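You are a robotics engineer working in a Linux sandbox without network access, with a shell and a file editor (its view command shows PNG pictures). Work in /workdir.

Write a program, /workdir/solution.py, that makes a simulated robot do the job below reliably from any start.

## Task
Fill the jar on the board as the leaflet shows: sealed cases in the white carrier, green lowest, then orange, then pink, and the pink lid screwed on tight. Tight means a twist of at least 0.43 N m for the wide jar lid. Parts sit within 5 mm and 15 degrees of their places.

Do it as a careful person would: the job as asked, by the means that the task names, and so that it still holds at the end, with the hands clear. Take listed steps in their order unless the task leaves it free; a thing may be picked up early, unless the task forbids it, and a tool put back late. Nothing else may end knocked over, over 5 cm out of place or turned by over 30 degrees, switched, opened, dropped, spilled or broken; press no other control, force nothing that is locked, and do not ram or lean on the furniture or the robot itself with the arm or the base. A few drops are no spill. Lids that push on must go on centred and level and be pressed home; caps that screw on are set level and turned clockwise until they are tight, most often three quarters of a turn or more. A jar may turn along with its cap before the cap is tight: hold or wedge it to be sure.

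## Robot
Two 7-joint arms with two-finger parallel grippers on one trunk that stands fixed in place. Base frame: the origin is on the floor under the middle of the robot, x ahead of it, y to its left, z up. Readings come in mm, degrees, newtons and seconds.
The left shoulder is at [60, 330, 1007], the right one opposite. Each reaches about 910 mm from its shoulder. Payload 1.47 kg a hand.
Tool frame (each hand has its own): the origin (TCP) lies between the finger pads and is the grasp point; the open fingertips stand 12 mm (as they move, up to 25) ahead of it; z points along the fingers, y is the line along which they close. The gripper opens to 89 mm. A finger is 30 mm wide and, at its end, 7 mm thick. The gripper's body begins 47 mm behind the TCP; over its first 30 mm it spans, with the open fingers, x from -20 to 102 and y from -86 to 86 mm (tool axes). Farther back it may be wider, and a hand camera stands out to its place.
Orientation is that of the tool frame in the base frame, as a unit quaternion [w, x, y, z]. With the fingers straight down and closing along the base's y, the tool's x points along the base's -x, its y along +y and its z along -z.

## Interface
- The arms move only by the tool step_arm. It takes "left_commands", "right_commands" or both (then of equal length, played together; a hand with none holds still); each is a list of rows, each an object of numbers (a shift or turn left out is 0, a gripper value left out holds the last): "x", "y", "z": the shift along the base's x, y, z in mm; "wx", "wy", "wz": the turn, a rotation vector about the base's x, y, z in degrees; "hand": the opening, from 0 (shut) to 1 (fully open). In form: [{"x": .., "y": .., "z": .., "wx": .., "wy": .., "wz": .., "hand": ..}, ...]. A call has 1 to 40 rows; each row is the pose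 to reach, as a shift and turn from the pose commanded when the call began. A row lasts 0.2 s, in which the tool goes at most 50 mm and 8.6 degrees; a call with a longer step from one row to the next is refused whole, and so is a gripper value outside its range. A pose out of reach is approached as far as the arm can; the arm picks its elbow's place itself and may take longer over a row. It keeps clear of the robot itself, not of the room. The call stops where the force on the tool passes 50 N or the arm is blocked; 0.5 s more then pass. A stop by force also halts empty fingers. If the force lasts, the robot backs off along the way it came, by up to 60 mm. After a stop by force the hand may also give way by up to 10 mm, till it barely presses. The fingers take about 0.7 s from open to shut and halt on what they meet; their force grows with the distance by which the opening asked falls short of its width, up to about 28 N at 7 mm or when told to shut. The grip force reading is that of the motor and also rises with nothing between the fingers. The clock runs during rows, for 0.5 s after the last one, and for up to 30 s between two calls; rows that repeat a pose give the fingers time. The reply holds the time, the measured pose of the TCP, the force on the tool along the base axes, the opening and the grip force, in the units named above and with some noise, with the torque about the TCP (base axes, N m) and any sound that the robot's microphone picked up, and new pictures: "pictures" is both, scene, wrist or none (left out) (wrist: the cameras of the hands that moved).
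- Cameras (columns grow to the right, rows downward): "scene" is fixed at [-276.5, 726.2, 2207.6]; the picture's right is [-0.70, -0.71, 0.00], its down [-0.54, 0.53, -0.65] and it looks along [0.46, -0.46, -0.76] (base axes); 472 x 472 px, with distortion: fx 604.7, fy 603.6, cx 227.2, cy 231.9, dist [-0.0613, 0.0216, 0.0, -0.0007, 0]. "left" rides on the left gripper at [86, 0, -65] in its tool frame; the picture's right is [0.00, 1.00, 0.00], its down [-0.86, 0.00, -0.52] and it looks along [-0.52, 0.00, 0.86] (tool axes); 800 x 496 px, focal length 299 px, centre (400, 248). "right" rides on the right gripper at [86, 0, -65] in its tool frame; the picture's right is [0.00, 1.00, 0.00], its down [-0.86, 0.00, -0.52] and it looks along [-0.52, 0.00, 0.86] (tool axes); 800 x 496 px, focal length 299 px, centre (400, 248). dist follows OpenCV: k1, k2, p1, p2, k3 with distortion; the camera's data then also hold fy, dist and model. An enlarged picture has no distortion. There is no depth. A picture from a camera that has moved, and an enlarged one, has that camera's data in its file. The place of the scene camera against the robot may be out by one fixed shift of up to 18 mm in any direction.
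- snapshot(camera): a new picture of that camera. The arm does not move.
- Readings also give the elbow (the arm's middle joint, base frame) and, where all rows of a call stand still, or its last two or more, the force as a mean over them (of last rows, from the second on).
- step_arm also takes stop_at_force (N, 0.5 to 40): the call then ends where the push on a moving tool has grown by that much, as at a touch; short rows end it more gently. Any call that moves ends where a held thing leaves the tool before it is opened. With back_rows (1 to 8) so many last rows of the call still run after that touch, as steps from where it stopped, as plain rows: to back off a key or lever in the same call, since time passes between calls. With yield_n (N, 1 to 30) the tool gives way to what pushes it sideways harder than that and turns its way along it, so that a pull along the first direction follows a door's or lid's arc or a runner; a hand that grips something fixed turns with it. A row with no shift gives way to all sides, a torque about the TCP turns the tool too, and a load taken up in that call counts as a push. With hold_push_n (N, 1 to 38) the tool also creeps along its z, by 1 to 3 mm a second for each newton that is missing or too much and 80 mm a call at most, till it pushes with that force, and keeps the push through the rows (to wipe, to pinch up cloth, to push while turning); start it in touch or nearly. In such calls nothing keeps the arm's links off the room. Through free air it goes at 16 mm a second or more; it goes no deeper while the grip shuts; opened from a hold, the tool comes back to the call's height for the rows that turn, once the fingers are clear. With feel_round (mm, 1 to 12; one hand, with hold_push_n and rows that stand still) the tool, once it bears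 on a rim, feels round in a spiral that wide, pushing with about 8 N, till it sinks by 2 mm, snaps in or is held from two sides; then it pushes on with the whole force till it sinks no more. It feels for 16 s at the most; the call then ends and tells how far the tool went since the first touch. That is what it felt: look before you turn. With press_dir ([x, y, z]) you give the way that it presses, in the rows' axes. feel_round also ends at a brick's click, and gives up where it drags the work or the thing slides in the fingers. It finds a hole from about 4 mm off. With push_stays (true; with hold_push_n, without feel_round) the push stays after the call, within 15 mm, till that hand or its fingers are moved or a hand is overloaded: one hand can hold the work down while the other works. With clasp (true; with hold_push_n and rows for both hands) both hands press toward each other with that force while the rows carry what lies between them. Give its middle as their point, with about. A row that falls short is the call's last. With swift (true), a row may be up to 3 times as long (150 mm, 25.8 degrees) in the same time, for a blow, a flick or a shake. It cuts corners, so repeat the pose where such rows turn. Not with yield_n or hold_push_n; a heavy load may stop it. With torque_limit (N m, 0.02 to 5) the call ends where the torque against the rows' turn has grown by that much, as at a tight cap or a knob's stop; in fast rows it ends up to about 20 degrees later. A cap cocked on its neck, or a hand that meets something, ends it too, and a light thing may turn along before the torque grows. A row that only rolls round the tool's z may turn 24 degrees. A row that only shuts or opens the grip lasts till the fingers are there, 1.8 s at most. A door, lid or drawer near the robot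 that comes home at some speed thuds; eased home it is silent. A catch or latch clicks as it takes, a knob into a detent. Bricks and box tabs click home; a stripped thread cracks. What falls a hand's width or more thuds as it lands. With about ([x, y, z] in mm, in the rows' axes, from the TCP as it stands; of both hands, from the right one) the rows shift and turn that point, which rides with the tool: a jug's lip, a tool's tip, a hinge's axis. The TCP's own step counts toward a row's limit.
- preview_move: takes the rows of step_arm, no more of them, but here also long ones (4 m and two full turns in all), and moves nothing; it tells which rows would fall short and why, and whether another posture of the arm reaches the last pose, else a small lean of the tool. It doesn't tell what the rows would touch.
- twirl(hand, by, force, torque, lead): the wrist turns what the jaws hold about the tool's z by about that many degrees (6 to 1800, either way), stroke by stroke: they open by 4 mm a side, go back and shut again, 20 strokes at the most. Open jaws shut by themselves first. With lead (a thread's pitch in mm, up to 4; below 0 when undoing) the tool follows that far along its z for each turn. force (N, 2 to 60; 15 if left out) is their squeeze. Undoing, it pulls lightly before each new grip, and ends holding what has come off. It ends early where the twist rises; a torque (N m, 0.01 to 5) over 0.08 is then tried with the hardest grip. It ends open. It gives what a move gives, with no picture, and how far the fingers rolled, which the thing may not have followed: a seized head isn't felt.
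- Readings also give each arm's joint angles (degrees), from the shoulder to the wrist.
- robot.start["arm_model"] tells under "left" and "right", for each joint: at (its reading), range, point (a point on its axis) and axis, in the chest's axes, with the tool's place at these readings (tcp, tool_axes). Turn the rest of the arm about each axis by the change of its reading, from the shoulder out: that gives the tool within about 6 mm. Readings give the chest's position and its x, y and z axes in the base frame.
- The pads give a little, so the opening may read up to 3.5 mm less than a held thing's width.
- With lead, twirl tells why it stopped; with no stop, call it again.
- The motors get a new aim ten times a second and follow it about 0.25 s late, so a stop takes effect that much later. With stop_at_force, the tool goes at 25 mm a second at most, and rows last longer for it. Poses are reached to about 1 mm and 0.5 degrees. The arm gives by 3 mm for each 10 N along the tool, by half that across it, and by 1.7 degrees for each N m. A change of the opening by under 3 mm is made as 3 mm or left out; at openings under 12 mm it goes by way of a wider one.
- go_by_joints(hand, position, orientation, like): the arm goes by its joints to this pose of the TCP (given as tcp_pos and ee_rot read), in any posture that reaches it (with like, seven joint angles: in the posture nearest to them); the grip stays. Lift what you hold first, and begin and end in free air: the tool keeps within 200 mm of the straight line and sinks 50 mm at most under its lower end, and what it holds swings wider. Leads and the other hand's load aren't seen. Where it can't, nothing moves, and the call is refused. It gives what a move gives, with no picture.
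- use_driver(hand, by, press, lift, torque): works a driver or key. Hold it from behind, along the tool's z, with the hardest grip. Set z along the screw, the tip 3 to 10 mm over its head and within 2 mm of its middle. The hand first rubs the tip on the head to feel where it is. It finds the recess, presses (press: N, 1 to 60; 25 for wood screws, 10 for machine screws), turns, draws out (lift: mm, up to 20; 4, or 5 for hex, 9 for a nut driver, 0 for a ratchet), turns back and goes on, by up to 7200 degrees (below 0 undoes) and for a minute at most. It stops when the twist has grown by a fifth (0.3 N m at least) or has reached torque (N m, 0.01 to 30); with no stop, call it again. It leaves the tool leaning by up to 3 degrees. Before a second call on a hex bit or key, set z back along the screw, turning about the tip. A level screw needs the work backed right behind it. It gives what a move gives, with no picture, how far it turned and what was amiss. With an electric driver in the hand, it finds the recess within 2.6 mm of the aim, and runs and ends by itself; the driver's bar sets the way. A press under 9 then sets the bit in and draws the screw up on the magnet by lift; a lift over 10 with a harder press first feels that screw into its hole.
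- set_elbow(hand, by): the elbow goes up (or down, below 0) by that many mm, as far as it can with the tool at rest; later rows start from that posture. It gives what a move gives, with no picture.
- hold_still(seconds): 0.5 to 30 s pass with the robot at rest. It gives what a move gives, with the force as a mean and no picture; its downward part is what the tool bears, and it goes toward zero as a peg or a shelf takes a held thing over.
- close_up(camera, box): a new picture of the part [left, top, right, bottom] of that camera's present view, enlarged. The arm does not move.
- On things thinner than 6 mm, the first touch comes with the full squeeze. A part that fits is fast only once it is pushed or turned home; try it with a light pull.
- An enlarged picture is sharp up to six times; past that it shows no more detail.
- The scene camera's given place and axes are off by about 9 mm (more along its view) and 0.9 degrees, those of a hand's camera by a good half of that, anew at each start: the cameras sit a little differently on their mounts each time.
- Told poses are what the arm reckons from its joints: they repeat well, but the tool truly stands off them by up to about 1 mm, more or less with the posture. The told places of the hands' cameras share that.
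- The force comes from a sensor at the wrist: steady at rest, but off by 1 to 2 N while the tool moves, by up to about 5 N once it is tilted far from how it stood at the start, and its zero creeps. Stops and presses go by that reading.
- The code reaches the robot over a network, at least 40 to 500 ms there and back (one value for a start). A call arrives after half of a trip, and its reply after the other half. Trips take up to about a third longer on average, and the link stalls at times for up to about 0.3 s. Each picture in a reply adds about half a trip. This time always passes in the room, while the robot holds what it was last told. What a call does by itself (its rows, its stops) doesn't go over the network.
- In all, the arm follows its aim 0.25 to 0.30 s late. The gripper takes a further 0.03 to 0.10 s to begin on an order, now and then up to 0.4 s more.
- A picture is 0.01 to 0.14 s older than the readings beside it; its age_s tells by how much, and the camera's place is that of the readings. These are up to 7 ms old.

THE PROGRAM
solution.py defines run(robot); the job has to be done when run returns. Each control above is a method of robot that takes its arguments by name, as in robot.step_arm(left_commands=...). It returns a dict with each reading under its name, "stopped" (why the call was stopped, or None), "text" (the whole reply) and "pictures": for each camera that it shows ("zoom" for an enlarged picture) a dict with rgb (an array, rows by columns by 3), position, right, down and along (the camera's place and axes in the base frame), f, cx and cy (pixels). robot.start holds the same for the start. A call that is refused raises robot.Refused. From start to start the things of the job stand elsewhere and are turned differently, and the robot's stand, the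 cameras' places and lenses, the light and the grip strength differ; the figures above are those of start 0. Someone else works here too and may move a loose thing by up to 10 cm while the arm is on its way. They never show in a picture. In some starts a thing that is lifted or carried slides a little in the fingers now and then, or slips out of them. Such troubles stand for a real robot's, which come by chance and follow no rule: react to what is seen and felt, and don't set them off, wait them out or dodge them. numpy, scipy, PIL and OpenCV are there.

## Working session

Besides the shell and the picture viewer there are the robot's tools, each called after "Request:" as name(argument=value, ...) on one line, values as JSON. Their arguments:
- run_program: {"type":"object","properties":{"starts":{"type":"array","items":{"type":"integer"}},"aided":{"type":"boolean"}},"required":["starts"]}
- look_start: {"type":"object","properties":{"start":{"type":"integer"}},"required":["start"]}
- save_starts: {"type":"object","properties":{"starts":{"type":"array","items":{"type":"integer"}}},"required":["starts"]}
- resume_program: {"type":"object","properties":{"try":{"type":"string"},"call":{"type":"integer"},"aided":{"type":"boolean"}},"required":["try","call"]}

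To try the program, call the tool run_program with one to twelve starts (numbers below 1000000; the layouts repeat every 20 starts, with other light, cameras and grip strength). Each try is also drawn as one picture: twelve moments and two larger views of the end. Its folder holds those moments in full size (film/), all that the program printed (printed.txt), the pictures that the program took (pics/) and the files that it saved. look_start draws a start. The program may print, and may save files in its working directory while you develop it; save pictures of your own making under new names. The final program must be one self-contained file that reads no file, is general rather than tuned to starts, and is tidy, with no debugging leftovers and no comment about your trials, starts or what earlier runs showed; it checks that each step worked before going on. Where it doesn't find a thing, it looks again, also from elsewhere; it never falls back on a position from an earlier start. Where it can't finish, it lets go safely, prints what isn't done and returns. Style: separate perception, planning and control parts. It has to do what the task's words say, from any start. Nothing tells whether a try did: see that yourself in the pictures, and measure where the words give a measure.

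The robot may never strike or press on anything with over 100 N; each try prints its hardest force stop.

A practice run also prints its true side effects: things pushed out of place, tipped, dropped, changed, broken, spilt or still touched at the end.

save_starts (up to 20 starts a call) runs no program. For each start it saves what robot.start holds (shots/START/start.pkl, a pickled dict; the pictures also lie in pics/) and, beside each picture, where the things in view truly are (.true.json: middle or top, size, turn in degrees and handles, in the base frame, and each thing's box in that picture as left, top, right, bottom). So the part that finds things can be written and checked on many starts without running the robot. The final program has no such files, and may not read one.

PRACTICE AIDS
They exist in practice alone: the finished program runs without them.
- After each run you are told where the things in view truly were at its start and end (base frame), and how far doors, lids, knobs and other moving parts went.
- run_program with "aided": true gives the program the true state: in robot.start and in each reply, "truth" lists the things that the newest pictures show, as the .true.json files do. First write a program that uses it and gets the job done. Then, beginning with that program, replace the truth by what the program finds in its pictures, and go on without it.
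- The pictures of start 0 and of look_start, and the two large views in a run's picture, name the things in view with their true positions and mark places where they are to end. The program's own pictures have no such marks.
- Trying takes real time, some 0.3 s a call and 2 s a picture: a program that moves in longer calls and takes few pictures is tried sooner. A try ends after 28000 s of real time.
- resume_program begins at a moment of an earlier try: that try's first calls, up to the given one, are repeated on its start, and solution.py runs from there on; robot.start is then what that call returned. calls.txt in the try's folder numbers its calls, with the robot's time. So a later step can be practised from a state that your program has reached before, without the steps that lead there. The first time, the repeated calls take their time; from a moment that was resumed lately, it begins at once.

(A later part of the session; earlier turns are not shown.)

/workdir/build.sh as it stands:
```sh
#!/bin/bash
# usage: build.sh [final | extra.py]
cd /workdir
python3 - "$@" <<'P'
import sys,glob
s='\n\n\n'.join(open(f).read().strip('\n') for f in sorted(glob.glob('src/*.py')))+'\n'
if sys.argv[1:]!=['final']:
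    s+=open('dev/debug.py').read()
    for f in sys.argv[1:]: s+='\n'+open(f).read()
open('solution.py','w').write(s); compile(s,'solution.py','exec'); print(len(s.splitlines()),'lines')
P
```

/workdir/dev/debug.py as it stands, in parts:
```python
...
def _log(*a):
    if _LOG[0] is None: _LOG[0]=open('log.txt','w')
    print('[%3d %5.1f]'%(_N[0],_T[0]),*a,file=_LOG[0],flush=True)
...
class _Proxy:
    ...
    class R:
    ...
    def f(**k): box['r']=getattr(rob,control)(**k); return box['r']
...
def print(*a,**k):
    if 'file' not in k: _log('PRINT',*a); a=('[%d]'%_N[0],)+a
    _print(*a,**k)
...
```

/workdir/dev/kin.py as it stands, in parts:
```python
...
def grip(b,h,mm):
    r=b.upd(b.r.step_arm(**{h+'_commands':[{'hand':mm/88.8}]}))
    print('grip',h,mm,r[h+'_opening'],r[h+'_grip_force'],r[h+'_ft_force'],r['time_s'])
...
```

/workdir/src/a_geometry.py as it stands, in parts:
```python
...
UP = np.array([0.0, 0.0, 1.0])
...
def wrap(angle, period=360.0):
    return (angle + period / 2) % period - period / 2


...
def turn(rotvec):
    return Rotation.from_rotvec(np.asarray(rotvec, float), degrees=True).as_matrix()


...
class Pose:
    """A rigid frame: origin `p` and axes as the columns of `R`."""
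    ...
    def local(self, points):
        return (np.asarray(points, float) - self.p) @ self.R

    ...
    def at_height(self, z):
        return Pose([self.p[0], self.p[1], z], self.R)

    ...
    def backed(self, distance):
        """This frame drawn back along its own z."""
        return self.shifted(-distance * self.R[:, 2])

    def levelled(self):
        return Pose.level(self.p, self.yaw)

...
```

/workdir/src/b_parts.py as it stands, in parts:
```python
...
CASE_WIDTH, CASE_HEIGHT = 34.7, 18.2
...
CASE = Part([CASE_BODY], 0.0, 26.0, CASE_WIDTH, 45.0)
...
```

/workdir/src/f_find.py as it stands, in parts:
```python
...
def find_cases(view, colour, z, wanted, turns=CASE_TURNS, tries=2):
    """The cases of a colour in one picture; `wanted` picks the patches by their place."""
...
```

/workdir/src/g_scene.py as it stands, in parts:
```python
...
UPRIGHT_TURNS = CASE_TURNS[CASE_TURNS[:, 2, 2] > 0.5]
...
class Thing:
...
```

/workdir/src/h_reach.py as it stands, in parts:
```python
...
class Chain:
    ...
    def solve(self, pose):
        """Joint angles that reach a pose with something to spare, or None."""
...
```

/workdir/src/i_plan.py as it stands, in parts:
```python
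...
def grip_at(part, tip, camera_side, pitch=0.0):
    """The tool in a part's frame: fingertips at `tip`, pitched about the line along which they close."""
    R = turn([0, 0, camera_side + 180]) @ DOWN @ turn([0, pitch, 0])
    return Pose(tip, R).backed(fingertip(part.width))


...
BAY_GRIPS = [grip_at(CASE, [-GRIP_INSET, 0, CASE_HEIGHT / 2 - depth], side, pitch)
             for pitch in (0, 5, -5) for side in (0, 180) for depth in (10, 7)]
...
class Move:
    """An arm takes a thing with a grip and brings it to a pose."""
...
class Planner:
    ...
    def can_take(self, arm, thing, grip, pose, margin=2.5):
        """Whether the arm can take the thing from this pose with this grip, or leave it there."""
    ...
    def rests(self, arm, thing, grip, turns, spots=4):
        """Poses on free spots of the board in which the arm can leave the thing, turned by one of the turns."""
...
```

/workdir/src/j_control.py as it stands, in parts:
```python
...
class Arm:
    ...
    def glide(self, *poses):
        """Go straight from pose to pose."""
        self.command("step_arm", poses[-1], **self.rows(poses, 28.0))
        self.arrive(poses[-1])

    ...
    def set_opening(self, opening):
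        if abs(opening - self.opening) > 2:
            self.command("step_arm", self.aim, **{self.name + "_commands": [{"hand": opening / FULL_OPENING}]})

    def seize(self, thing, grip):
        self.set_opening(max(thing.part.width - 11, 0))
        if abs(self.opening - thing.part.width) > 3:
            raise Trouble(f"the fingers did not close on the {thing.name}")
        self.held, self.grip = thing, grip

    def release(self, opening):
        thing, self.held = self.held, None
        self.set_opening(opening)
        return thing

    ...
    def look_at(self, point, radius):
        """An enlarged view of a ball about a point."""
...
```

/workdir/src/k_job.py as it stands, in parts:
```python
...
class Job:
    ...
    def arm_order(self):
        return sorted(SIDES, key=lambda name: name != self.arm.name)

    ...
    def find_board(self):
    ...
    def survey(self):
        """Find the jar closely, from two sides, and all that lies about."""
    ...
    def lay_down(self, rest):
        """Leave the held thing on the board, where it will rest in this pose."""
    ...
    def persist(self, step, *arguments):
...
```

View /tmp/a.png

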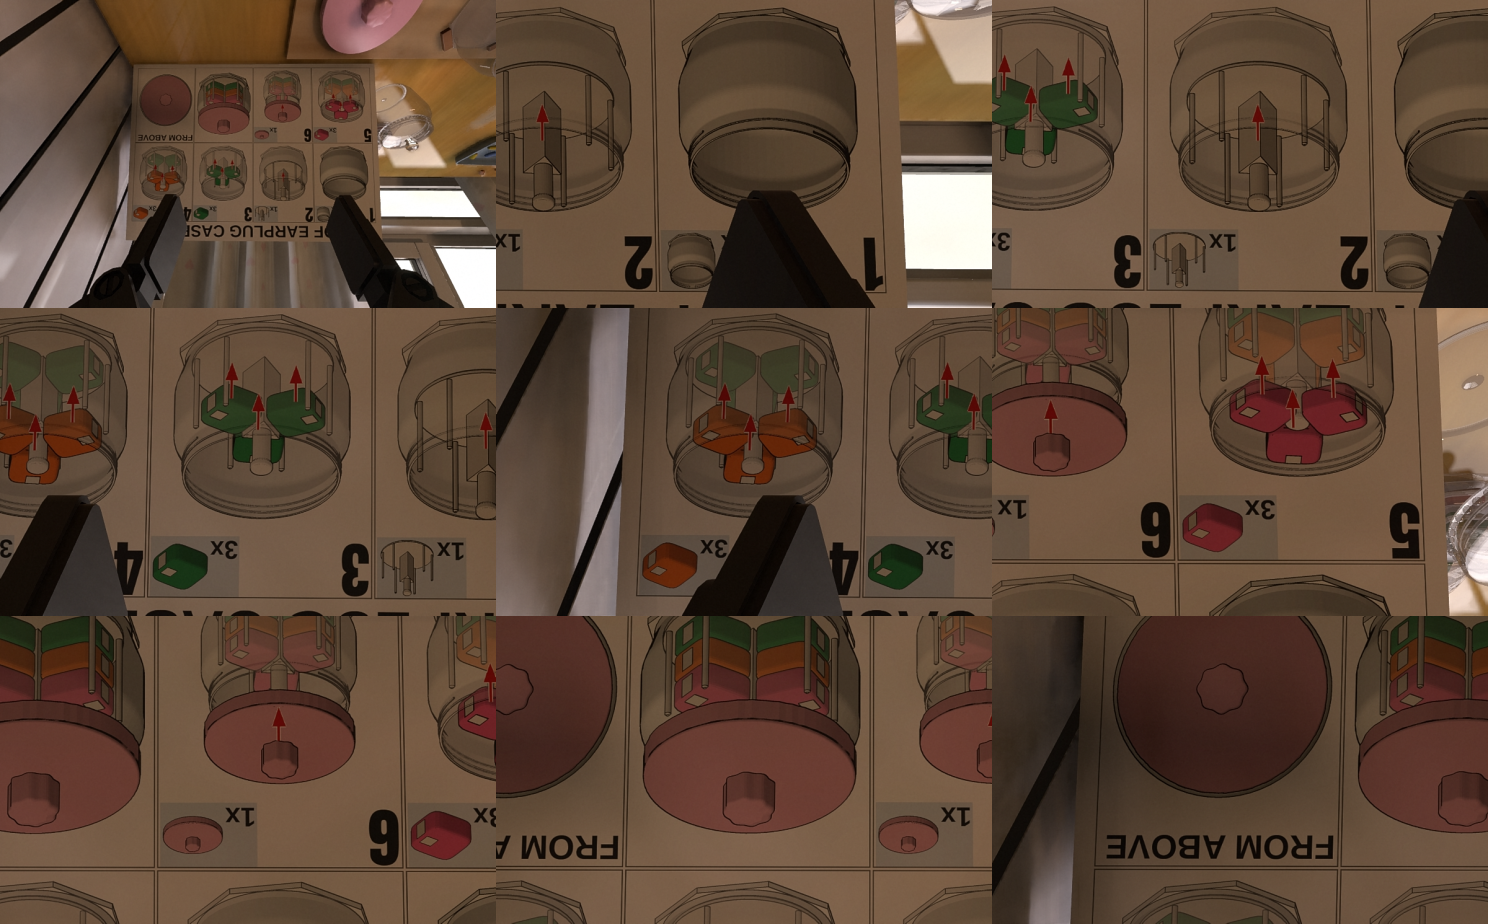

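```bash
cd /workdir; mkdir -p exp; cat > exp/drop1.py <<'E'
def RESUME(robot):
    job=Job(_Proxy(robot,robot.start)); job.find_board(); job.survey(); sc=job.scene; P=job.planner
    job.persist(job.place_carrier)
    def plan(cases):
        for c in cases:
            for a in job.arm_order():
                for g in BAY_GRIPS[:4]:
                    if P.can_take(a,c,g,c.pose):
                        for r in P.rests(a,c,g,[np.eye(3)],1):
                            j=job.chains[a].solve(r*g)
                            if abs(j[6])<100 and (r*g).R[0,0]<0.1: return Move(a,c,g,r)
    m=job.persist(job.take,'green',plan); job.lay_down(m.goal); arm=job.arm; home=m.goal
    side=0 if m.grip.R[0,0]>0 else 180
    pose=home
    V=[(4,10,39.2,0,36),(0,10,39.2,0,36),(4,10,52,0,36),(0,5.5,39.2,0,31.5),(4,10,39.2,5,36),(4,10,39.2,0,18)]
    def see(pose):
        v=arm.look_at(pose.p,42)
        fits=find_cases(v,'green',pose.p[2],lambda p:True,UPRIGHT_TURNS)
        return max(fits,key=lambda f:f.support).pose
    for k in range(48):
        inset,depth,op,pitch,h=V[k%len(V)]
        g=grip_at(CASE,[-inset,0,CASE_HEIGHT/2-depth],side)
        at=pose.levelled().at_height(sc.board.p[2]+9.1); th=Thing('green',at)
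        arm.set_opening(45); arm.glide((at*g).backed(18),at*g); arm.seize(th,g); w=arm.opening
        rel=Pose(home.p+h*UP,home.R@turn([0,pitch,0]))
        arm.glide((at*g).backed(10),rel*g); arm.release(op)
        pose=see(home); d=home.local(pose.p)
        _log('DROP',k%len(V),'%.1f %.1f %.1f %.1f %.1f'%(wrap(pose.yaw-home.yaw),d[0],d[1],pose.tilt,w))
E
./build.sh exp/drop1.py
```

```text
1691 lines
```

Request:
run_program(starts=[43,48,44,47], aided=true)

```text
start 43: the program ran to its end; ended at 422 s after 330 calls; force stops 0; side effects: none; picture: runs/012_start43/film.png
truly, at the start (base frame, mm): case carrier middle [312.0, 87.0, 805.0], turned 89.0 degrees; sealed case middle [501.0, 232.0, 770.0], turned 52.0 degrees; sealed case middle [425.0, 241.0, 770.0], turned -141.0 degrees; sealed case middle [276.0, -55.0, 765.0], turned -79.0 degrees; sealed case middle [413.0, 172.0, 770.0], turned 108.0 degrees; sealed case middle [384.0, -14.0, 770.0], turned -46.0 degrees; sealed case middle [421.0, -88.0, 770.0], turned -178.0 degrees; sealed case middle [478.0, 353.0, 765.0], turned 109.0 degrees; sealed case middle [487.0, -94.0, 770.0], turned 163.0 degrees; sealed case middle [284.0, 194.0, 767.0], turned 125.0 degrees; wide jar lid middle [455.0, -231.0, 780.0], turned 97.0 degrees; wide jar middle [487.0, 60.0, 810.0], turned -90.0 degrees; case lid middle [603.0, 392.0, 769.0], turned to -0.0 degrees (shut 0.0, open 170.0); jar board middle [427.0, 60.0, 759.0], turned -90.0 degrees; spare case middle [603.0, 392.0, 759.0], turned -96.0 degrees; case lid middle [655.0, 385.0, 769.0], turned to -0.0 degrees (shut 0.0, open 170.0)
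truly, at the end (base frame, mm): case carrier middle [486.0, 59.0, 809.0], turned 59.0 degrees; sealed case middle [354.0, 57.0, 770.0], turned -29.0 degrees; sealed case middle [425.0, 241.0, 770.0], turned -141.0 degrees; sealed case middle [276.0, -55.0, 765.0], turned -79.0 degrees; sealed case middle [413.0, 172.0, 770.0], turned 108.0 degrees; sealed case middle [384.0, -14.0, 770.0], turned -46.0 degrees; sealed case middle [478.0, 353.0, 765.0], turned 109.0 degrees; sealed case middle [487.0, -94.0, 770.0], turned 163.0 degrees; sealed case middle [284.0, 194.0, 767.0], turned 125.0 degrees; wide jar lid middle [455.0, -231.0, 780.0], turned 97.0 degrees; jar board middle [427.0, 60.0, 759.0], turned -90.0 degrees; wide jar middle [487.0, 60.0, 810.0], turned -90.0 degrees; knobbed jar middle [655.0, 2.0, 800.0], turned -160.0 degrees; jar lid middle [655.0, 2.0, 859.0], turned -160.0 degrees; earplug middle [736.0, 39.0, 758.0], turned -81.0 degrees; earplug middle [739.0, -2.0, 775.0], turned -79.0 degrees
truly, parts that move: case lid turns from 0 (shut) to 170 (open) degrees: -0 at the start, -0 to -0 on the way, -0 at the end; case lid turns from 0 (shut) to 170 (open) degrees: -0 at the start, -0 to -0 on the way, -0 at the end; case lid turns from 0 (shut) to 170 (open) degrees: -0 at the start, -0 to -0 on the way, -0 at the end
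calls 330 robot s 421.7 real s 970

start 48: the program ran to its end; ended at 71 s after 44 calls; force stops 0; side effects: none; picture: runs/012_start48/film.png
truly, at the start (base frame, mm): case carrier middle [266.0, -9.0, 805.0], turned -5.0 degrees; sealed case middle [229.0, 154.0, 765.0], turned 177.0 degrees; sealed case middle [355.0, 163.0, 770.0], turned 99.0 degrees; sealed case middle [268.0, -136.0, 770.0], turned 77.0 degrees; sealed case middle [330.0, 259.0, 770.0], turned 129.0 degrees; sealed case middle [430.0, 173.0, 770.0], turned -156.0 degrees; sealed case middle [302.0, -230.0, 770.0], turned -93.0 degrees; sealed case middle [457.0, 266.0, 770.0], turned -38.0 degrees; sealed case middle [247.0, -254.0, 770.0], turned 120.0 degrees; sealed case middle [523.0, 201.0, 766.0], turned -42.0 degrees; wide jar lid middle [420.0, -203.0, 782.0], turned -18.0 degrees; wide jar middle [437.0, 10.0, 810.0], turned -90.0 degrees; jar board middle [377.0, 10.0, 759.0], turned -90.0 degrees; jar lid middle [605.0, -48.0, 859.0], turned -160.0 degrees; case lid middle [553.0, 342.0, 769.0], turned to -0.0 degrees (shut 0.0, open 170.0); spare case middle [553.0, 342.0, 759.0], turned -96.0 degrees
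truly, at the end (base frame, mm): case carrier middle [437.0, 11.0, 809.0], turned -60.0 degrees; sealed case middle [229.0, 154.0, 765.0], turned 177.0 degrees; sealed case middle [326.0, 93.0, 770.0], turned -150.0 degrees; sealed case middle [268.0, -136.0, 770.0], turned 77.0 degrees; sealed case middle [330.0, 259.0, 770.0], turned 129.0 degrees; sealed case middle [430.0, 173.0, 770.0], turned -156.0 degrees; sealed case middle [302.0, -230.0, 770.0], turned -93.0 degrees; sealed case middle [457.0, 266.0, 770.0], turned -38.0 degrees; sealed case middle [247.0, -254.0, 770.0], turned 120.0 degrees; sealed case middle [524.0, 201.0, 766.0], turned -42.0 degrees; wide jar lid middle [420.0, -203.0, 782.0], turned -19.0 degrees; jar board middle [377.0, 10.0, 759.0], turned -90.0 degrees; wide jar middle [437.0, 10.0, 810.0], turned -90.0 degrees; knobbed jar middle [605.0, -48.0, 800.0], turned -160.0 degrees; jar lid middle [605.0, -48.0, 859.0], turned -160.0 degrees; earplug middle [686.0, -11.0, 758.0], turned -81.0 degrees
truly, parts that move: case lid turns from 0 (shut) to 170 (open) degrees: -0 at the start, -0 to -0 on the way, -0 at the end
Traceback (most recent call last):
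  File "solution.py", line 1658, in run
    if 'RESUME' in globals(): RESUME(robot)
                              ~~~~~~^^^^^^^
  File "solution.py", line 1687, in RESUME
    arm.set_opening(45); arm.glide((at*g).backed(18),at*g); arm.seize(th,g); w=arm.opening
                                                            ~~~~~~~~~^^^^^^
  File "solution.py", line 1201, in seize
    raise Trouble(f"the fingers did not close on the {thing.name}")
<run_path>.Trouble: the fingers did not close on the green case

calls 44 robot s 71.3 real s 179

start 44: the program ran to its end; ended at 125 s after 78 calls; force stops 0; side effects: sealed green is still touched; picture: runs/012_start44/film.png
truly, at the start (base frame, mm): case carrier middle [355.0, 10.0, 805.0], turned -60.0 degrees; sealed case middle [509.0, 283.0, 770.0], turned -47.0 degrees; sealed case middle [334.0, 245.0, 770.0], turned -110.0 degrees; sealed case middle [283.0, -188.0, 766.0], turned -34.0 degrees; sealed case middle [444.0, 238.0, 770.0], turned -63.0 degrees; sealed case middle [448.0, 155.0, 770.0], turned -158.0 degrees; sealed case middle [305.0, -265.0, 770.0], turned 141.0 degrees; sealed case middle [506.0, 182.0, 770.0], turned -96.0 degrees; sealed case middle [377.0, -243.0, 770.0], turned -113.0 degrees; sealed case middle [309.0, 188.0, 770.0], turned 94.0 degrees; wide jar lid middle [485.0, -175.0, 782.0], turned -90.0 degrees; jar leaflet middle [670.0, -325.0, 883.0], turned -90.0 degrees; wide jar middle [487.0, 10.0, 810.0], turned -90.0 degrees; jar lid middle [655.0, -48.0, 859.0], turned -160.0 degrees; jar board middle [427.0, 10.0, 759.0], turned -90.0 degrees; knobbed jar middle [655.0, -48.0, 800.0], turned -160.0 degrees
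truly, at the end (base frame, mm): case carrier middle [488.0, 8.0, 809.0], turned 60.0 degrees; sealed case middle [349.0, 2.0, 770.0], turned 148.0 degrees; sealed case middle [283.0, -188.0, 766.0], turned -34.0 degrees; sealed case middle [444.0, 238.0, 770.0], turned -63.0 degrees; sealed case middle [448.0, 155.0, 770.0], turned -158.0 degrees; sealed case middle [305.0, -265.0, 770.0], turned 141.0 degrees; sealed case middle [506.0, 182.0, 770.0], turned -96.0 degrees; sealed case middle [377.0, -243.0, 770.0], turned -113.0 degrees; sealed case middle [309.0, 188.0, 770.0], turned 94.0 degrees; wide jar lid middle [485.0, -175.0, 782.0], turned -90.0 degrees; jar board middle [427.0, 10.0, 759.0], turned -90.0 degrees; wide jar middle [487.0, 10.0, 810.0], turned -90.0 degrees; knobbed jar middle [655.0, -48.0, 800.0], turned -160.0 degrees; jar lid middle [655.0, -48.0, 859.0], turned -160.0 degrees; zip bag of cases middle [766.0, -67.0, 765.0]
truly, parts that move: case lid turns from 0 (shut) to 170 (open) degrees: -0 at the start, -0 to -0 on the way, -0 at the end; case lid turns from 0 (shut) to 170 (open) degrees: -0 at the start, -0 to -0 on the way, -0 at the end; case lid turns from 0 (shut) to 170 (open) degrees: -0 at the start, -0 to -0 on the way, -0 at the end; case lid turns from 0 (shut) to 170 (open) degrees: -0 at the start, -0 to -0 on the way, -0 at the end
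[34] Trying again: the green case is no longer where it was seen.
[40] Trying again: the left arm was stopped short of its goal.
Traceback (most recent call last):
  File "solution.py", line 1658, in run
    if 'RESUME' in globals(): RESUME(robot)
                              ~~~~~~^^^^^^^
  File "solution.py", line 1687, in RESUME
    arm.set_opening(45); arm.glide((at*g).backed(18),at*g); arm.seize(th,g); w=arm.opening
                                                            ~~~~~~~~~^^^^^^
  File "solution.py", line 1201, in seize
    raise Trouble(f"the fingers did not close on the {thing.name}")
<run_path>.Trouble: the fingers did not close on the green case

calls 78 robot s 125.2 real s 297

start 47: the program ran to its end; ended at 450 s after 340 calls; force stops 0; side effects: none; picture: runs/012_start47/film.png
truly, at the start (base frame, mm): case carrier middle [344.0, 89.0, 805.0], turned 83.0 degrees; sealed case middle [576.0, 218.0, 765.0], turned -165.0 degrees; sealed case middle [295.0, 248.0, 770.0], turned -175.0 degrees; sealed case middle [280.0, -133.0, 765.0], turned 176.0 degrees; sealed case middle [283.0, 187.0, 766.0], turned -118.0 degrees; sealed case middle [423.0, 207.0, 770.0], turned 65.0 degrees; sealed case middle [353.0, -206.0, 770.0], turned 9.0 degrees; sealed case middle [433.0, 337.0, 770.0], turned 27.0 degrees; sealed case middle [352.0, -50.0, 770.0], turned -98.0 degrees; sealed case middle [352.0, 295.0, 770.0], turned -113.0 degrees; wide jar lid middle [446.0, -174.0, 782.0], turned -1.0 degrees; case lid middle [603.0, 392.0, 769.0], turned to -0.0 degrees (shut 0.0, open 170.0); wide jar middle [487.0, 60.0, 810.0], turned -90.0 degrees; spare case middle [603.0, 392.0, 759.0], turned -96.0 degrees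; jar board middle [427.0, 60.0, 759.0], turned -90.0 degrees; case lid middle [655.0, 385.0, 769.0], turned to -0.0 degrees (shut 0.0, open 170.0)
truly, at the end (base frame, mm): case carrier middle [487.0, 59.0, 809.0], turned 180.0 degrees; sealed case middle [340.0, 63.0, 770.0], turned -29.0 degrees; sealed case middle [295.0, 248.0, 770.0], turned -175.0 degrees; sealed case middle [279.0, -133.0, 765.0], turned 177.0 degrees; sealed case middle [282.0, 187.0, 766.0], turned -117.0 degrees; sealed case middle [423.0, 207.0, 770.0], turned 65.0 degrees; sealed case middle [353.0, -206.0, 770.0], turned 9.0 degrees; sealed case middle [433.0, 337.0, 770.0], turned 27.0 degrees; sealed case middle [352.0, -50.0, 770.0], turned -98.0 degrees; sealed case middle [352.0, 295.0, 770.0], turned -113.0 degrees; wide jar lid middle [446.0, -174.0, 782.0], turned -1.0 degrees; jar board middle [427.0, 60.0, 759.0], turned -90.0 degrees; wide jar middle [487.0, 60.0, 810.0], turned -90.0 degrees; knobbed jar middle [655.0, 2.0, 800.0], turned -160.0 degrees; jar lid middle [655.0, 2.0, 859.0], turned -160.0 degrees; earplug middle [736.0, 39.0, 758.0], turned -81.0 degrees
truly, parts that move: case lid turns from 0 (shut) to 170 (open) degrees: -0 at the start, -0 to -0 on the way, -0 at the end; case lid turns from 0 (shut) to 170 (open) degrees: -0 at the start, -0 to -0 on the way, -0 at the end; case lid turns from 0 (shut) to 170 (open) degrees: -0 at the start, -0 to -0 on the way, -0 at the end
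[17] Trying again: the carrier is no longer where it was seen.
calls 340 robot s 449.1 real s 1030
```

```bash
cd /workdir; cat runs/012_*/log.txt | grep DROP | python3 -c "
import sys,numpy as np
np.set_printoptions(suppress=True,precision=1,linewidth=200)
D=np.array([l.split('DROP')[1].split() for l in sys.stdin],float)
for v in range(6):
    d=D[D[:,0]==v]; print(v,'yaw',d[:,1],'rms %.1f'%np.sqrt((d[:,1]**2).mean()),'| dx %.1f+-%.1f dy %.1f+-%.1f'%(d[:,2].mean(),d[:,2].std(),d[:,3].mean(),d[:,3].std()))
"; grep -v drift runs/012_start48/log.txt | tail -22 | head -11 | cut -c1-200;  grep -v drift runs/012_start44/log.txt | tail -20 | head -9| cut -c1-200; grep -B4 'stopped short' runs/012_start44/log.txt | cut -c1-400
```

```text
0 yaw [  0.   -2.5  -3.6 -14.3   2.    1.8  -4.2  -2.3   4.3   1.9   2.4   2.2   0.1   0.4   1.6   0.    7.2] rms 4.5 | dx -0.8+-3.1 dy 1.5+-6.5
1 yaw [ 0.1 -0.6  2.   3.5  0.2  1.2  4.4  3.3 -2.2 -0.1  1.9 -8.7 -2.  -1.  -2.1 -1.5  1.9] rms 2.9 | dx 1.3+-2.6 dy 3.0+-7.6
2 yaw [-2.  -4.3 -1.9 -1.6 -1.3  4.4  4.9  2.9 -1.   1.9  0.2  0.1 -0.2  2.1 -0.5 -0.7 -0.6] rms 2.3 | dx -1.3+-3.3 dy -0.5+-3.0
3 yaw [ 0.1  1.3  1.6 -0.2  3.2 -3.2 -0.3  2.2  2.1  0.2 -3.1  2.6  0.2 15.8 -0.2 -2.9] rms 4.4 | dx 2.1+-3.6 dy -2.3+-6.8
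4 yaw [  9.5   3.2   6.  -16.8   1.7   9.   -4.5   7.1   4.6   1.3  -3.5   0.    2.3   1.5   7.7  -7.4] rms 6.8 | dx -4.6+-6.3 dy 0.6+-2.0
5 yaw [ 1.3 -3.3  1.4  0.9  0.4  0.9 -4.6  1.2 -2.1  1.5  0.1 -1.8 -1.3  1.1 -1.   0.9] rms 1.8 | dx 0.1+-0.8 dy -0.3+-4.0
[ 35  56.0] r step touch [351.8 161.9 792.6] err [-0.   0.1 -0.4 -0.1  0.2  0.1] open 45.2 F [0.1, -0.2, 0.1] T [0.04, 0.01, 0.0] j7 50  head pan, tilt: [-3.9, 61.4]
[ 36  57.0] r step  [351.7 161.9 792.6] err [-0.1  0.1 -0.4 -0.1  0.2  0.1] open 34.8 F [-0.1, -0.1, 0.3] T [0.02, -0.02, 0.0] j7 50  head pan, tilt: [-3.9, 61.4]
[ 37  59.0] r step  [351.1 162.4 925. ] err [ 0.2  0.5  1.   0.1  0.  -0.1] open 34.8 F [0.1, -0.3, 0.0] T [0.04, 0.0, 0.0] j7 51  head pan, tilt: [-3.9, 61.4]
[ 38  62.2] r go_b  [303.    5.9 923.9] err [-0.2 -0.5 -0.1  0.1 -0.1 -0.3] open 34.8 F [0.4, -0.2, -0.1] T [0.04, 0.05, 0.0] j7 -65  head pan, tilt: [-3.9, 61.4]
[ 39  63.8] r step  [303.    6.  801.1] err [-0.2 -0.4 -0.4  0.1 -0.1 -0.3] open 34.8 F [0.0, -0.3, 0.0] T [0.05, 0.0, 0.0] j7 -66  head pan, tilt: [-3.9, 61.4]
[ 40  65.3] r step touch [303.1   6.8 792.7] err [-0.1  0.4  2.7 -0.1 -0.1 -0.3] open 34.8 F [0.5, -0.3, 0.4] T [0.03, 0.06, 0.0] j7 -65 stopped in row 3 (right hand): the force on the tool changed by
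stopped in row 3 (right hand): the force on the tool changed by as much as was asked; the commanded pose now lies on the row's line, as far along as the tool got
[ 41  66.4] r step  [303.    6.8 792.7] err [-0.1  0.   0.   0.   0.   0. ] open 44.8 F [0.3, -0.4, 0.1] T [0.07, 0.04, 0.0] j7 -65  head pan, tilt: [-3.9, 61.4]
[ 42  68.2] r step  [302.8   5.4 924.2] err [-0.4 -1.   0.2  0.1 -0.2  0.3] open 44.8 F [0.2, -0.3, -0.1] T [0.06, 0.03, 0.0] j7 -66  head pan, tilt: [-3.9, 61.4]
[ 43  70.0] r step  [303.5   5.6 791.4] err [ 0.3 -0.8 -0.1 -0.1 -0.1  0.3] open 44.8 F [0.3, -0.2, 0.0] T [0.04, 0.05, -0.01] j7 -66  head pan, tilt: [-3.9, 61.4]
[ 44  71.3] r step  [303.2   5.5 791.4] err [-0.  -0.9 -0.1  0.1  0.1  0.2] open 24.0 F [-0.1, -0.4, 0.0] T [0.07, -0.02, 0.0] j7 -66  head pan, tilt: [-3.9, 61.4]
[ 72 118.8] l step  [349.5  11.4 794.9] err [-0.3  0.7 -0.1 -0.   0.3 -0.1] open 34.8 F [0.3, 0.2, 0.6] T [-0.04, 0.06, 0.01] j7 -74  head pan, tilt: [-0.9, 58.8]
[ 73 119.8] l step  [347.2   6.1 830.7] err [-0.7  0.7 -0.3 -0.1  0.4 -0.4] open 34.8 F [-0.5, 0.9, -0.2] T [-0.14, -0.08, 0.03] j7 -72  head pan, tilt: [-0.9, 58.8]
[ 74 120.9] l step  [347.7   6.  831.2] err [-0.2  0.6  0.2 -0.   0.3 -0.4] open 52.0 F [-0.5, 0.4, 0.1] T [-0.07, -0.08, 0.0] j7 -72  head pan, tilt: [-0.9, 58.8]
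[ 75 120.9]    fit ['green'] sup 0.50 [351.    9.6 762.3] yaw 59.0 tilt 3.4 moved [-0.9  0.2 -0.5  1.9 -2.9 -1. ]
[ 75 120.9]    fit ['green'] sup 0.39 [352.6  10.  760.9] yaw 48.7 tilt 23.6 moved [ 0.3  0.2 -0.2  0.5  2.9 -1. ]
[ 75 120.9] DROP 2 -1.0 1.2 -0.6 3.4 34.8
[ 76 122.5] l step  [347.7   6.  831.1] err [-0.2  0.6  0.1 -0.   0.3 -0.4] open 44.8 F [-0.4, 0.4, 0.1] T [-0.07, -0.06, 0.0] j7 -72  head pan, tilt: [-0.9, 58.8]
[ 77 123.5] l step  [351.    9.5 799.5] err [ 0.  -0.1  0.  -0.   0.3  0.1] open 44.8 F [-0.1, 0.2, 0.6] T [-0.05, -0.02, 0.01] j7 -72  head pan, tilt: [-0.9, 58.8]
[ 78 125.2] l step  [352.3   8.1 804.1] err [ 1.3 -1.5  4.6 -0.3 -0.  -0.3] open 23.2 F [0.4, 0.0, 8.0] T [-0.18, -0.07, 0.01] j7 -73  head pan, tilt: [-0.9, 58.8]
[ 39  68.9]    spot green sup 0.67 [ 284.8 -185.8  760.2] yaw -119.3 tilt 29.7 rested [ 283.1 -188.7  768.8] seal 0.41
[ 39  68.9]    spot orange sup 0.53 [ 306.4 -265.6  771.8] yaw 51.7 tilt 10.1 rested [ 306.5 -265.6  771.5] seal 0.63
[ 39  68.9]    spot pink sup 0.60 [ 379.8 -243.6  766.8] yaw 157.5 tilt 0.4 rested [ 376.9 -244.   771.5] seal 0.76
[ 40  72.0] l step  [ 261.  -188.6  828.1] err [ 2.5  0.1 11.7 -0.5  3.1  0. ] open 44.8 F [-0.9, 0.5, 1.0] T [-0.09, -0.04, -0.04] j7 -19  head pan, tilt: [-0.9, 58.8]
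[ 40  72.0] PRINT Trying again: the left arm was stopped short of its goal.
```

```bash
cd /workdir; ls; wc -l src/*.py; cat build.sh; cat src/a_geometry.py src/b_parts.py
```

```text
build.sh
dev
exp
pics
runs
shots
solution.py
src
start0
  159 src/a_geometry.py
   92 src/b_parts.py
  179 src/c_core.py
   35 src/d_calib.py
   92 src/e_models.py
  191 src/f_find.py
  100 src/g_scene.py
   59 src/h_reach.py
  193 src/i_plan.py
  115 src/j_control.py
  302 src/k_job.py
 1517 total
#!/bin/bash
# usage: build.sh [final | extra.py]
cd /workdir
python3 - "$@" <<'P'
import sys,glob
s='\n\n\n'.join(open(f).read().strip('\n') for f in sorted(glob.glob('src/*.py')))+'\n'
if sys.argv[1:]!=['final']:
    s+=open('dev/debug.py').read()
    for f in sys.argv[1:]: s+='\n'+open(f).read()
open('solution.py','w').write(s); compile(s,'solution.py','exec'); print(len(s.splitlines()),'lines')
P
"""Fill the jar as the leaflet shows: carrier in, green, orange and pink cases, lid on tight.

Lengths are in mm, angles in degrees, and places in the robot's base frame unless said otherwise.
The file has five parts: geometry, perception, planning, control and the job itself.
"""
import copy
import functools
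import itertools
from dataclasses import dataclass, field

import cv2
import numpy as np
from scipy import ndimage
from scipy.spatial import ConvexHull
from scipy.spatial.transform import Rotation

# =====================================================================================
# Geometry
# =====================================================================================

UP = np.array([0.0, 0.0, 1.0])


def unit(v):
    v = np.asarray(v, float)
    return v / (np.linalg.norm(v, axis=-1, keepdims=True) + 1e-12)


def wrap(angle, period=360.0):
    return (angle + period / 2) % period - period / 2


def heading(angle):
    """Level unit vector(s) at the given angle(s) from x."""
    a = np.radians(angle)
    return np.stack([np.cos(a), np.sin(a), np.zeros_like(a)], axis=-1)


def bearing(v):
    return float(np.degrees(np.arctan2(v[1], v[0])))


def grid(*axes):
    return np.stack(np.meshgrid(*axes, indexing="ij"), axis=-1).reshape(-1, len(axes))


def span(half, step):
    return np.arange(-round(half / step), round(half / step) + 1) * step


def turn(rotvec):
    return Rotation.from_rotvec(np.asarray(rotvec, float), degrees=True).as_matrix()


def rotvec(matrix):
    return Rotation.from_matrix(matrix).as_rotvec(degrees=True)


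class Pose:
    """A rigid frame: origin `p` and axes as the columns of `R`."""

    def __init__(self, p=(0, 0, 0), R=None):
        self.p = np.array(p, float)
        self.R = np.eye(3) if R is None else np.array(R, float)

    @staticmethod
    def level(p, yaw=0.0):
        return Pose(p, turn([0, 0, yaw]))

    def __mul__(self, other):
        return Pose(self.apply(other.p), self.R @ other.R)

    def inverse(self):
        return Pose(-self.p @ self.R, self.R.T)

    def apply(self, points):
        return np.asarray(points, float) @ self.R.T + self.p

    def local(self, points):
        return (np.asarray(points, float) - self.p) @ self.R

    def shifted(self, shift):
        return Pose(self.p + shift, self.R)

    def at_height(self, z):
        return Pose([self.p[0], self.p[1], z], self.R)

    def stepped(self, step):
        """This frame shifted by step[:3] and turned about its origin by step[3:]."""
        return Pose(self.p + step[:3], turn(step[3:6]) @ self.R)

    def step_to(self, other):
        return np.r_[other.p - self.p, rotvec(other.R @ self.R.T)]

    def way_to(self, other, count):
        """Evenly spaced frames on the straight way to another, which is the last of them."""
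        step = self.step_to(other)
        return [self.stepped(step * (k + 1) / count) for k in range(count)]

    def near(self, other, mm, degrees):
        step = self.step_to(other)
        return np.linalg.norm(step[:3]) <= mm and np.linalg.norm(step[3:]) <= degrees

    def backed(self, distance):
        """This frame drawn back along its own z."""
        return self.shifted(-distance * self.R[:, 2])

    def levelled(self):
        return Pose.level(self.p, self.yaw)

    @property
    def yaw(self):
        """Turn about the vertical that is left when the tilt is taken out."""
        return float(np.degrees(np.arctan2(self.R[1, 0] - self.R[0, 1], self.R[0, 0] + self.R[1, 1])))

    @property
    def tilt(self):
        return float(np.degrees(np.arccos(np.clip(self.R[2, 2], -1, 1))))


class Solid:
    """A convex body, given by its corners."""

    def __init__(self, corners):
        self.corners = np.asarray(corners, float)
        self.hull = ConvexHull(self.corners)
        self.planes = np.unique(self.hull.equations.round(4), axis=0)
        self.bounds = self.corners.min(0), self.corners.max(0)

    def wires(self, spacing=6.0):
        """Points along the edges and across the faces."""
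        pairs = {tuple(sorted(pair)) for face in self.hull.simplices for pair in itertools.combinations(face, 2)}
        points = np.concatenate([np.linspace(a, b, int(np.linalg.norm(b - a) / spacing) + 2)
                                 for a, b in self.corners[np.array(sorted(pairs))]])
        return points[np.unique(np.round(points * 2 / spacing), axis=0, return_index=True)[1]]

    def touches(self, points, margin):
        """Whether any of the points lies in the body, grown by the margin."""
        points = points[np.all((points > self.bounds[0] - margin) & (points < self.bounds[1] + margin), axis=1)]
        return bool(np.any((points @ self.planes[:, :3].T + self.planes[:, 3]).max(1) < margin))

    def hides(self, points, eye, margin):
        """Whether the body, grown by the margin, lies between each point and the eye."""
        here = points @ self.planes[:, :3].T + self.planes[:, 3] - margin
        there = self.planes[:, :3] @ eye + self.planes[:, 3] - margin
        crossing = here / np.where(here == there, 1e-9, here - there)
        enter = np.where(here > 0, np.where(there < 0, crossing, 2), 0).max(1)
        leave = np.where((here <= 0) & (there > 0), crossing, 1).min(1)
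        return enter < leave


def box(x, y, z):
    return Solid(grid(x, y, z))


def spindle(profile, sides, centre=(0, 0, 0), phase=0.0):
    """A body of rotation about z with the given (radius, height) pairs."""
    ring = heading(phase + np.arange(sides) * 360.0 / sides)
    return Solid(np.concatenate([radius * ring + z * UP + centre for radius, z in profile]))
# ---- The parts and the gripper -------------------------------------------------------

# Board frame: origin on its top under the jar's axis, x across the board away from the robot.
BOARD_X, BOARD_Y, BOARD_THICKNESS = (-195.0, 75.0), (-280.0, 280.0), 11.0
JAR_HEIGHT, JAR_FLOOR, JAR_MOUTH, JAR_RADIUS = 98.0, 4.0, 54.0, 63.0
JAR_BODY = spindle([(JAR_RADIUS, 0), (JAR_RADIUS, 80), (58, JAR_HEIGHT)], 24)
JAR_FOOT = spindle([(60.6, 0), (60.6, JAR_FLOOR)], 8, phase=22.5)
CHOCKS = [Solid(Pose.level([0, 0, 0], angle).apply(grid((57, 67), (-17.5, 17.5), (0, 7))))
          for angle in (45, 135, 225, 315)]
BOARD_SLAB = box(BOARD_X, BOARD_Y, (-BOARD_THICKNESS, 0))
TABLE = box((-600, 600), (-900, 900), (-100, -BOARD_THICKNESS))

# Carrier frame: origin under the middle of its disc, x through the middle of a bay.
CARRIER_HEIGHT, CARRIER_FLOOR = 89.0, 3.0
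BAY_ANGLES, BAY_RADIUS = (0.0, 120.0, 240.0), 27.5
CARRIER_DISC = spindle([(50.5, 0), (50.5, CARRIER_FLOOR)], 60)
CARRIER_POST = spindle([(15.1, CARRIER_FLOOR), (15.1, 57)], 3, phase=60)
CARRIER_KNOB = spindle([(6.4, 57), (8, 87), (6.9, CARRIER_HEIGHT)], 24)
CARRIER_PINS = [spindle([(1.85, CARRIER_FLOOR), (1.85, 59), (0.9, 60)], 8,
                        turn([0, 0, angle]) @ [44.3, side * 18.25, 0])
                for angle in BAY_ANGLES for side in (1, -1)]

# Lid frame: origin in the middle of its lower rim.
LID_SKIRT, LID_HEIGHT = 18.0, 42.0
LID_CAP = spindle([(59.1, 0), (59.35, LID_SKIRT - 1.1), (58.2, LID_SKIRT)], 60)
LID_KNOB = spindle([(13.5, LID_SKIRT), (14, LID_HEIGHT - 3), (11.5, LID_HEIGHT)], 24)

# Case frame: origin in its middle, x toward the sealed side, z through the sealed top.
CASE_WIDTH, CASE_HEIGHT = 34.7, 18.2
LAYERS = ("green", "orange", "pink")


def rounded_box(half_width, half_height, corner, edge):
    corners = []
    for quarter, swing, rise, side in itertools.product(range(4), range(0, 91, 18), range(0, 91, 30), (1, -1)):
        middle = (half_width - corner) * np.sqrt(2) * heading(45 + 90 * quarter)
        radius = corner - edge + edge * np.cos(np.radians(rise))
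        height = half_height - edge + edge * np.sin(np.radians(rise))
        corners.append(middle + radius * heading(90 * quarter + swing) + side * height * UP)
    return Solid(corners)


CASE_BODY = rounded_box(CASE_WIDTH / 2, CASE_HEIGHT / 2, 7.3, 3.0)


@dataclass(eq=False)
class Part:
    """What the hand has to know of a kind of part."""
    solids: list
    middle: float   # height of its middle in its own frame
    radius: float   # of a ball about that middle that holds all of it
    width: float    # between the fingers that hold it
    opening: float  # of the fingers on their way to it

    def __post_init__(self):
        self.wires = np.concatenate([solid.wires() for solid in self.solids])


CASE = Part([CASE_BODY], 0.0, 26.0, CASE_WIDTH, 45.0)
CARRIER = Part([CARRIER_DISC, CARRIER_POST, CARRIER_KNOB] + CARRIER_PINS, 35.0, 62.0, 15.7, 34.0)
LID = Part([LID_CAP, LID_KNOB], 14.0, 62.0, 27.5, 46.0)
PARTS = {"carrier": CARRIER, "lid": LID, **dict.fromkeys(LAYERS, CASE)}

# The leaflet shows the carrier with one bay toward the robot.
CARRIER_SEAT = Pose.level([0, 0, JAR_FLOOR], 180.0)


def case_seat(layer, bay):
    """The place of a case in the carrier's frame, with its seal outward."""
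    angle = BAY_ANGLES[bay]
    return Pose.level(BAY_RADIUS * heading(angle) + (CARRIER_FLOOR + (layer + 0.5) * CASE_HEIGHT) * UP, angle)


# Tool frame: origin between the pads, x toward the camera, z along the fingers.
FULL_OPENING = 88.8
DOWN = turn([0, 180, 0])
HAND_BODY = [box((-22, 22), (-52, 52), (-80, -47)), box((-60, 45), (-52, 52), (-250, -80)),
             box((72, 106), (-22, 22), (-100, -58)), box((20, 100), (-12, 12), (-125, -75))]


def fingertip(opening):
    """How far the fingertips stand ahead of the TCP."""
    return 25.0 - (opening / 2 - 10.0) ** 2 / 89.0


def finger_solids(opening):
    """Pad, back plate and links of both fingers."""
    inner, tip = opening / 2, fingertip(opening)
    pad = grid((-15.2, 15.2), (inner, inner + 7), (tip - 40, tip))
    plate = grid((-8, 8), (inner, inner + 14), (tip - 42, tip - 11))
    links = np.r_[grid((-8, 8), (inner, inner + 15.5), [tip - 41]), grid((-8, 8), (10, 59 + opening / 3), (-47, -77))]
    return [Solid(corners * [1, side, 1]) for side in (1, -1) for corners in (pad, plate, links)]
```

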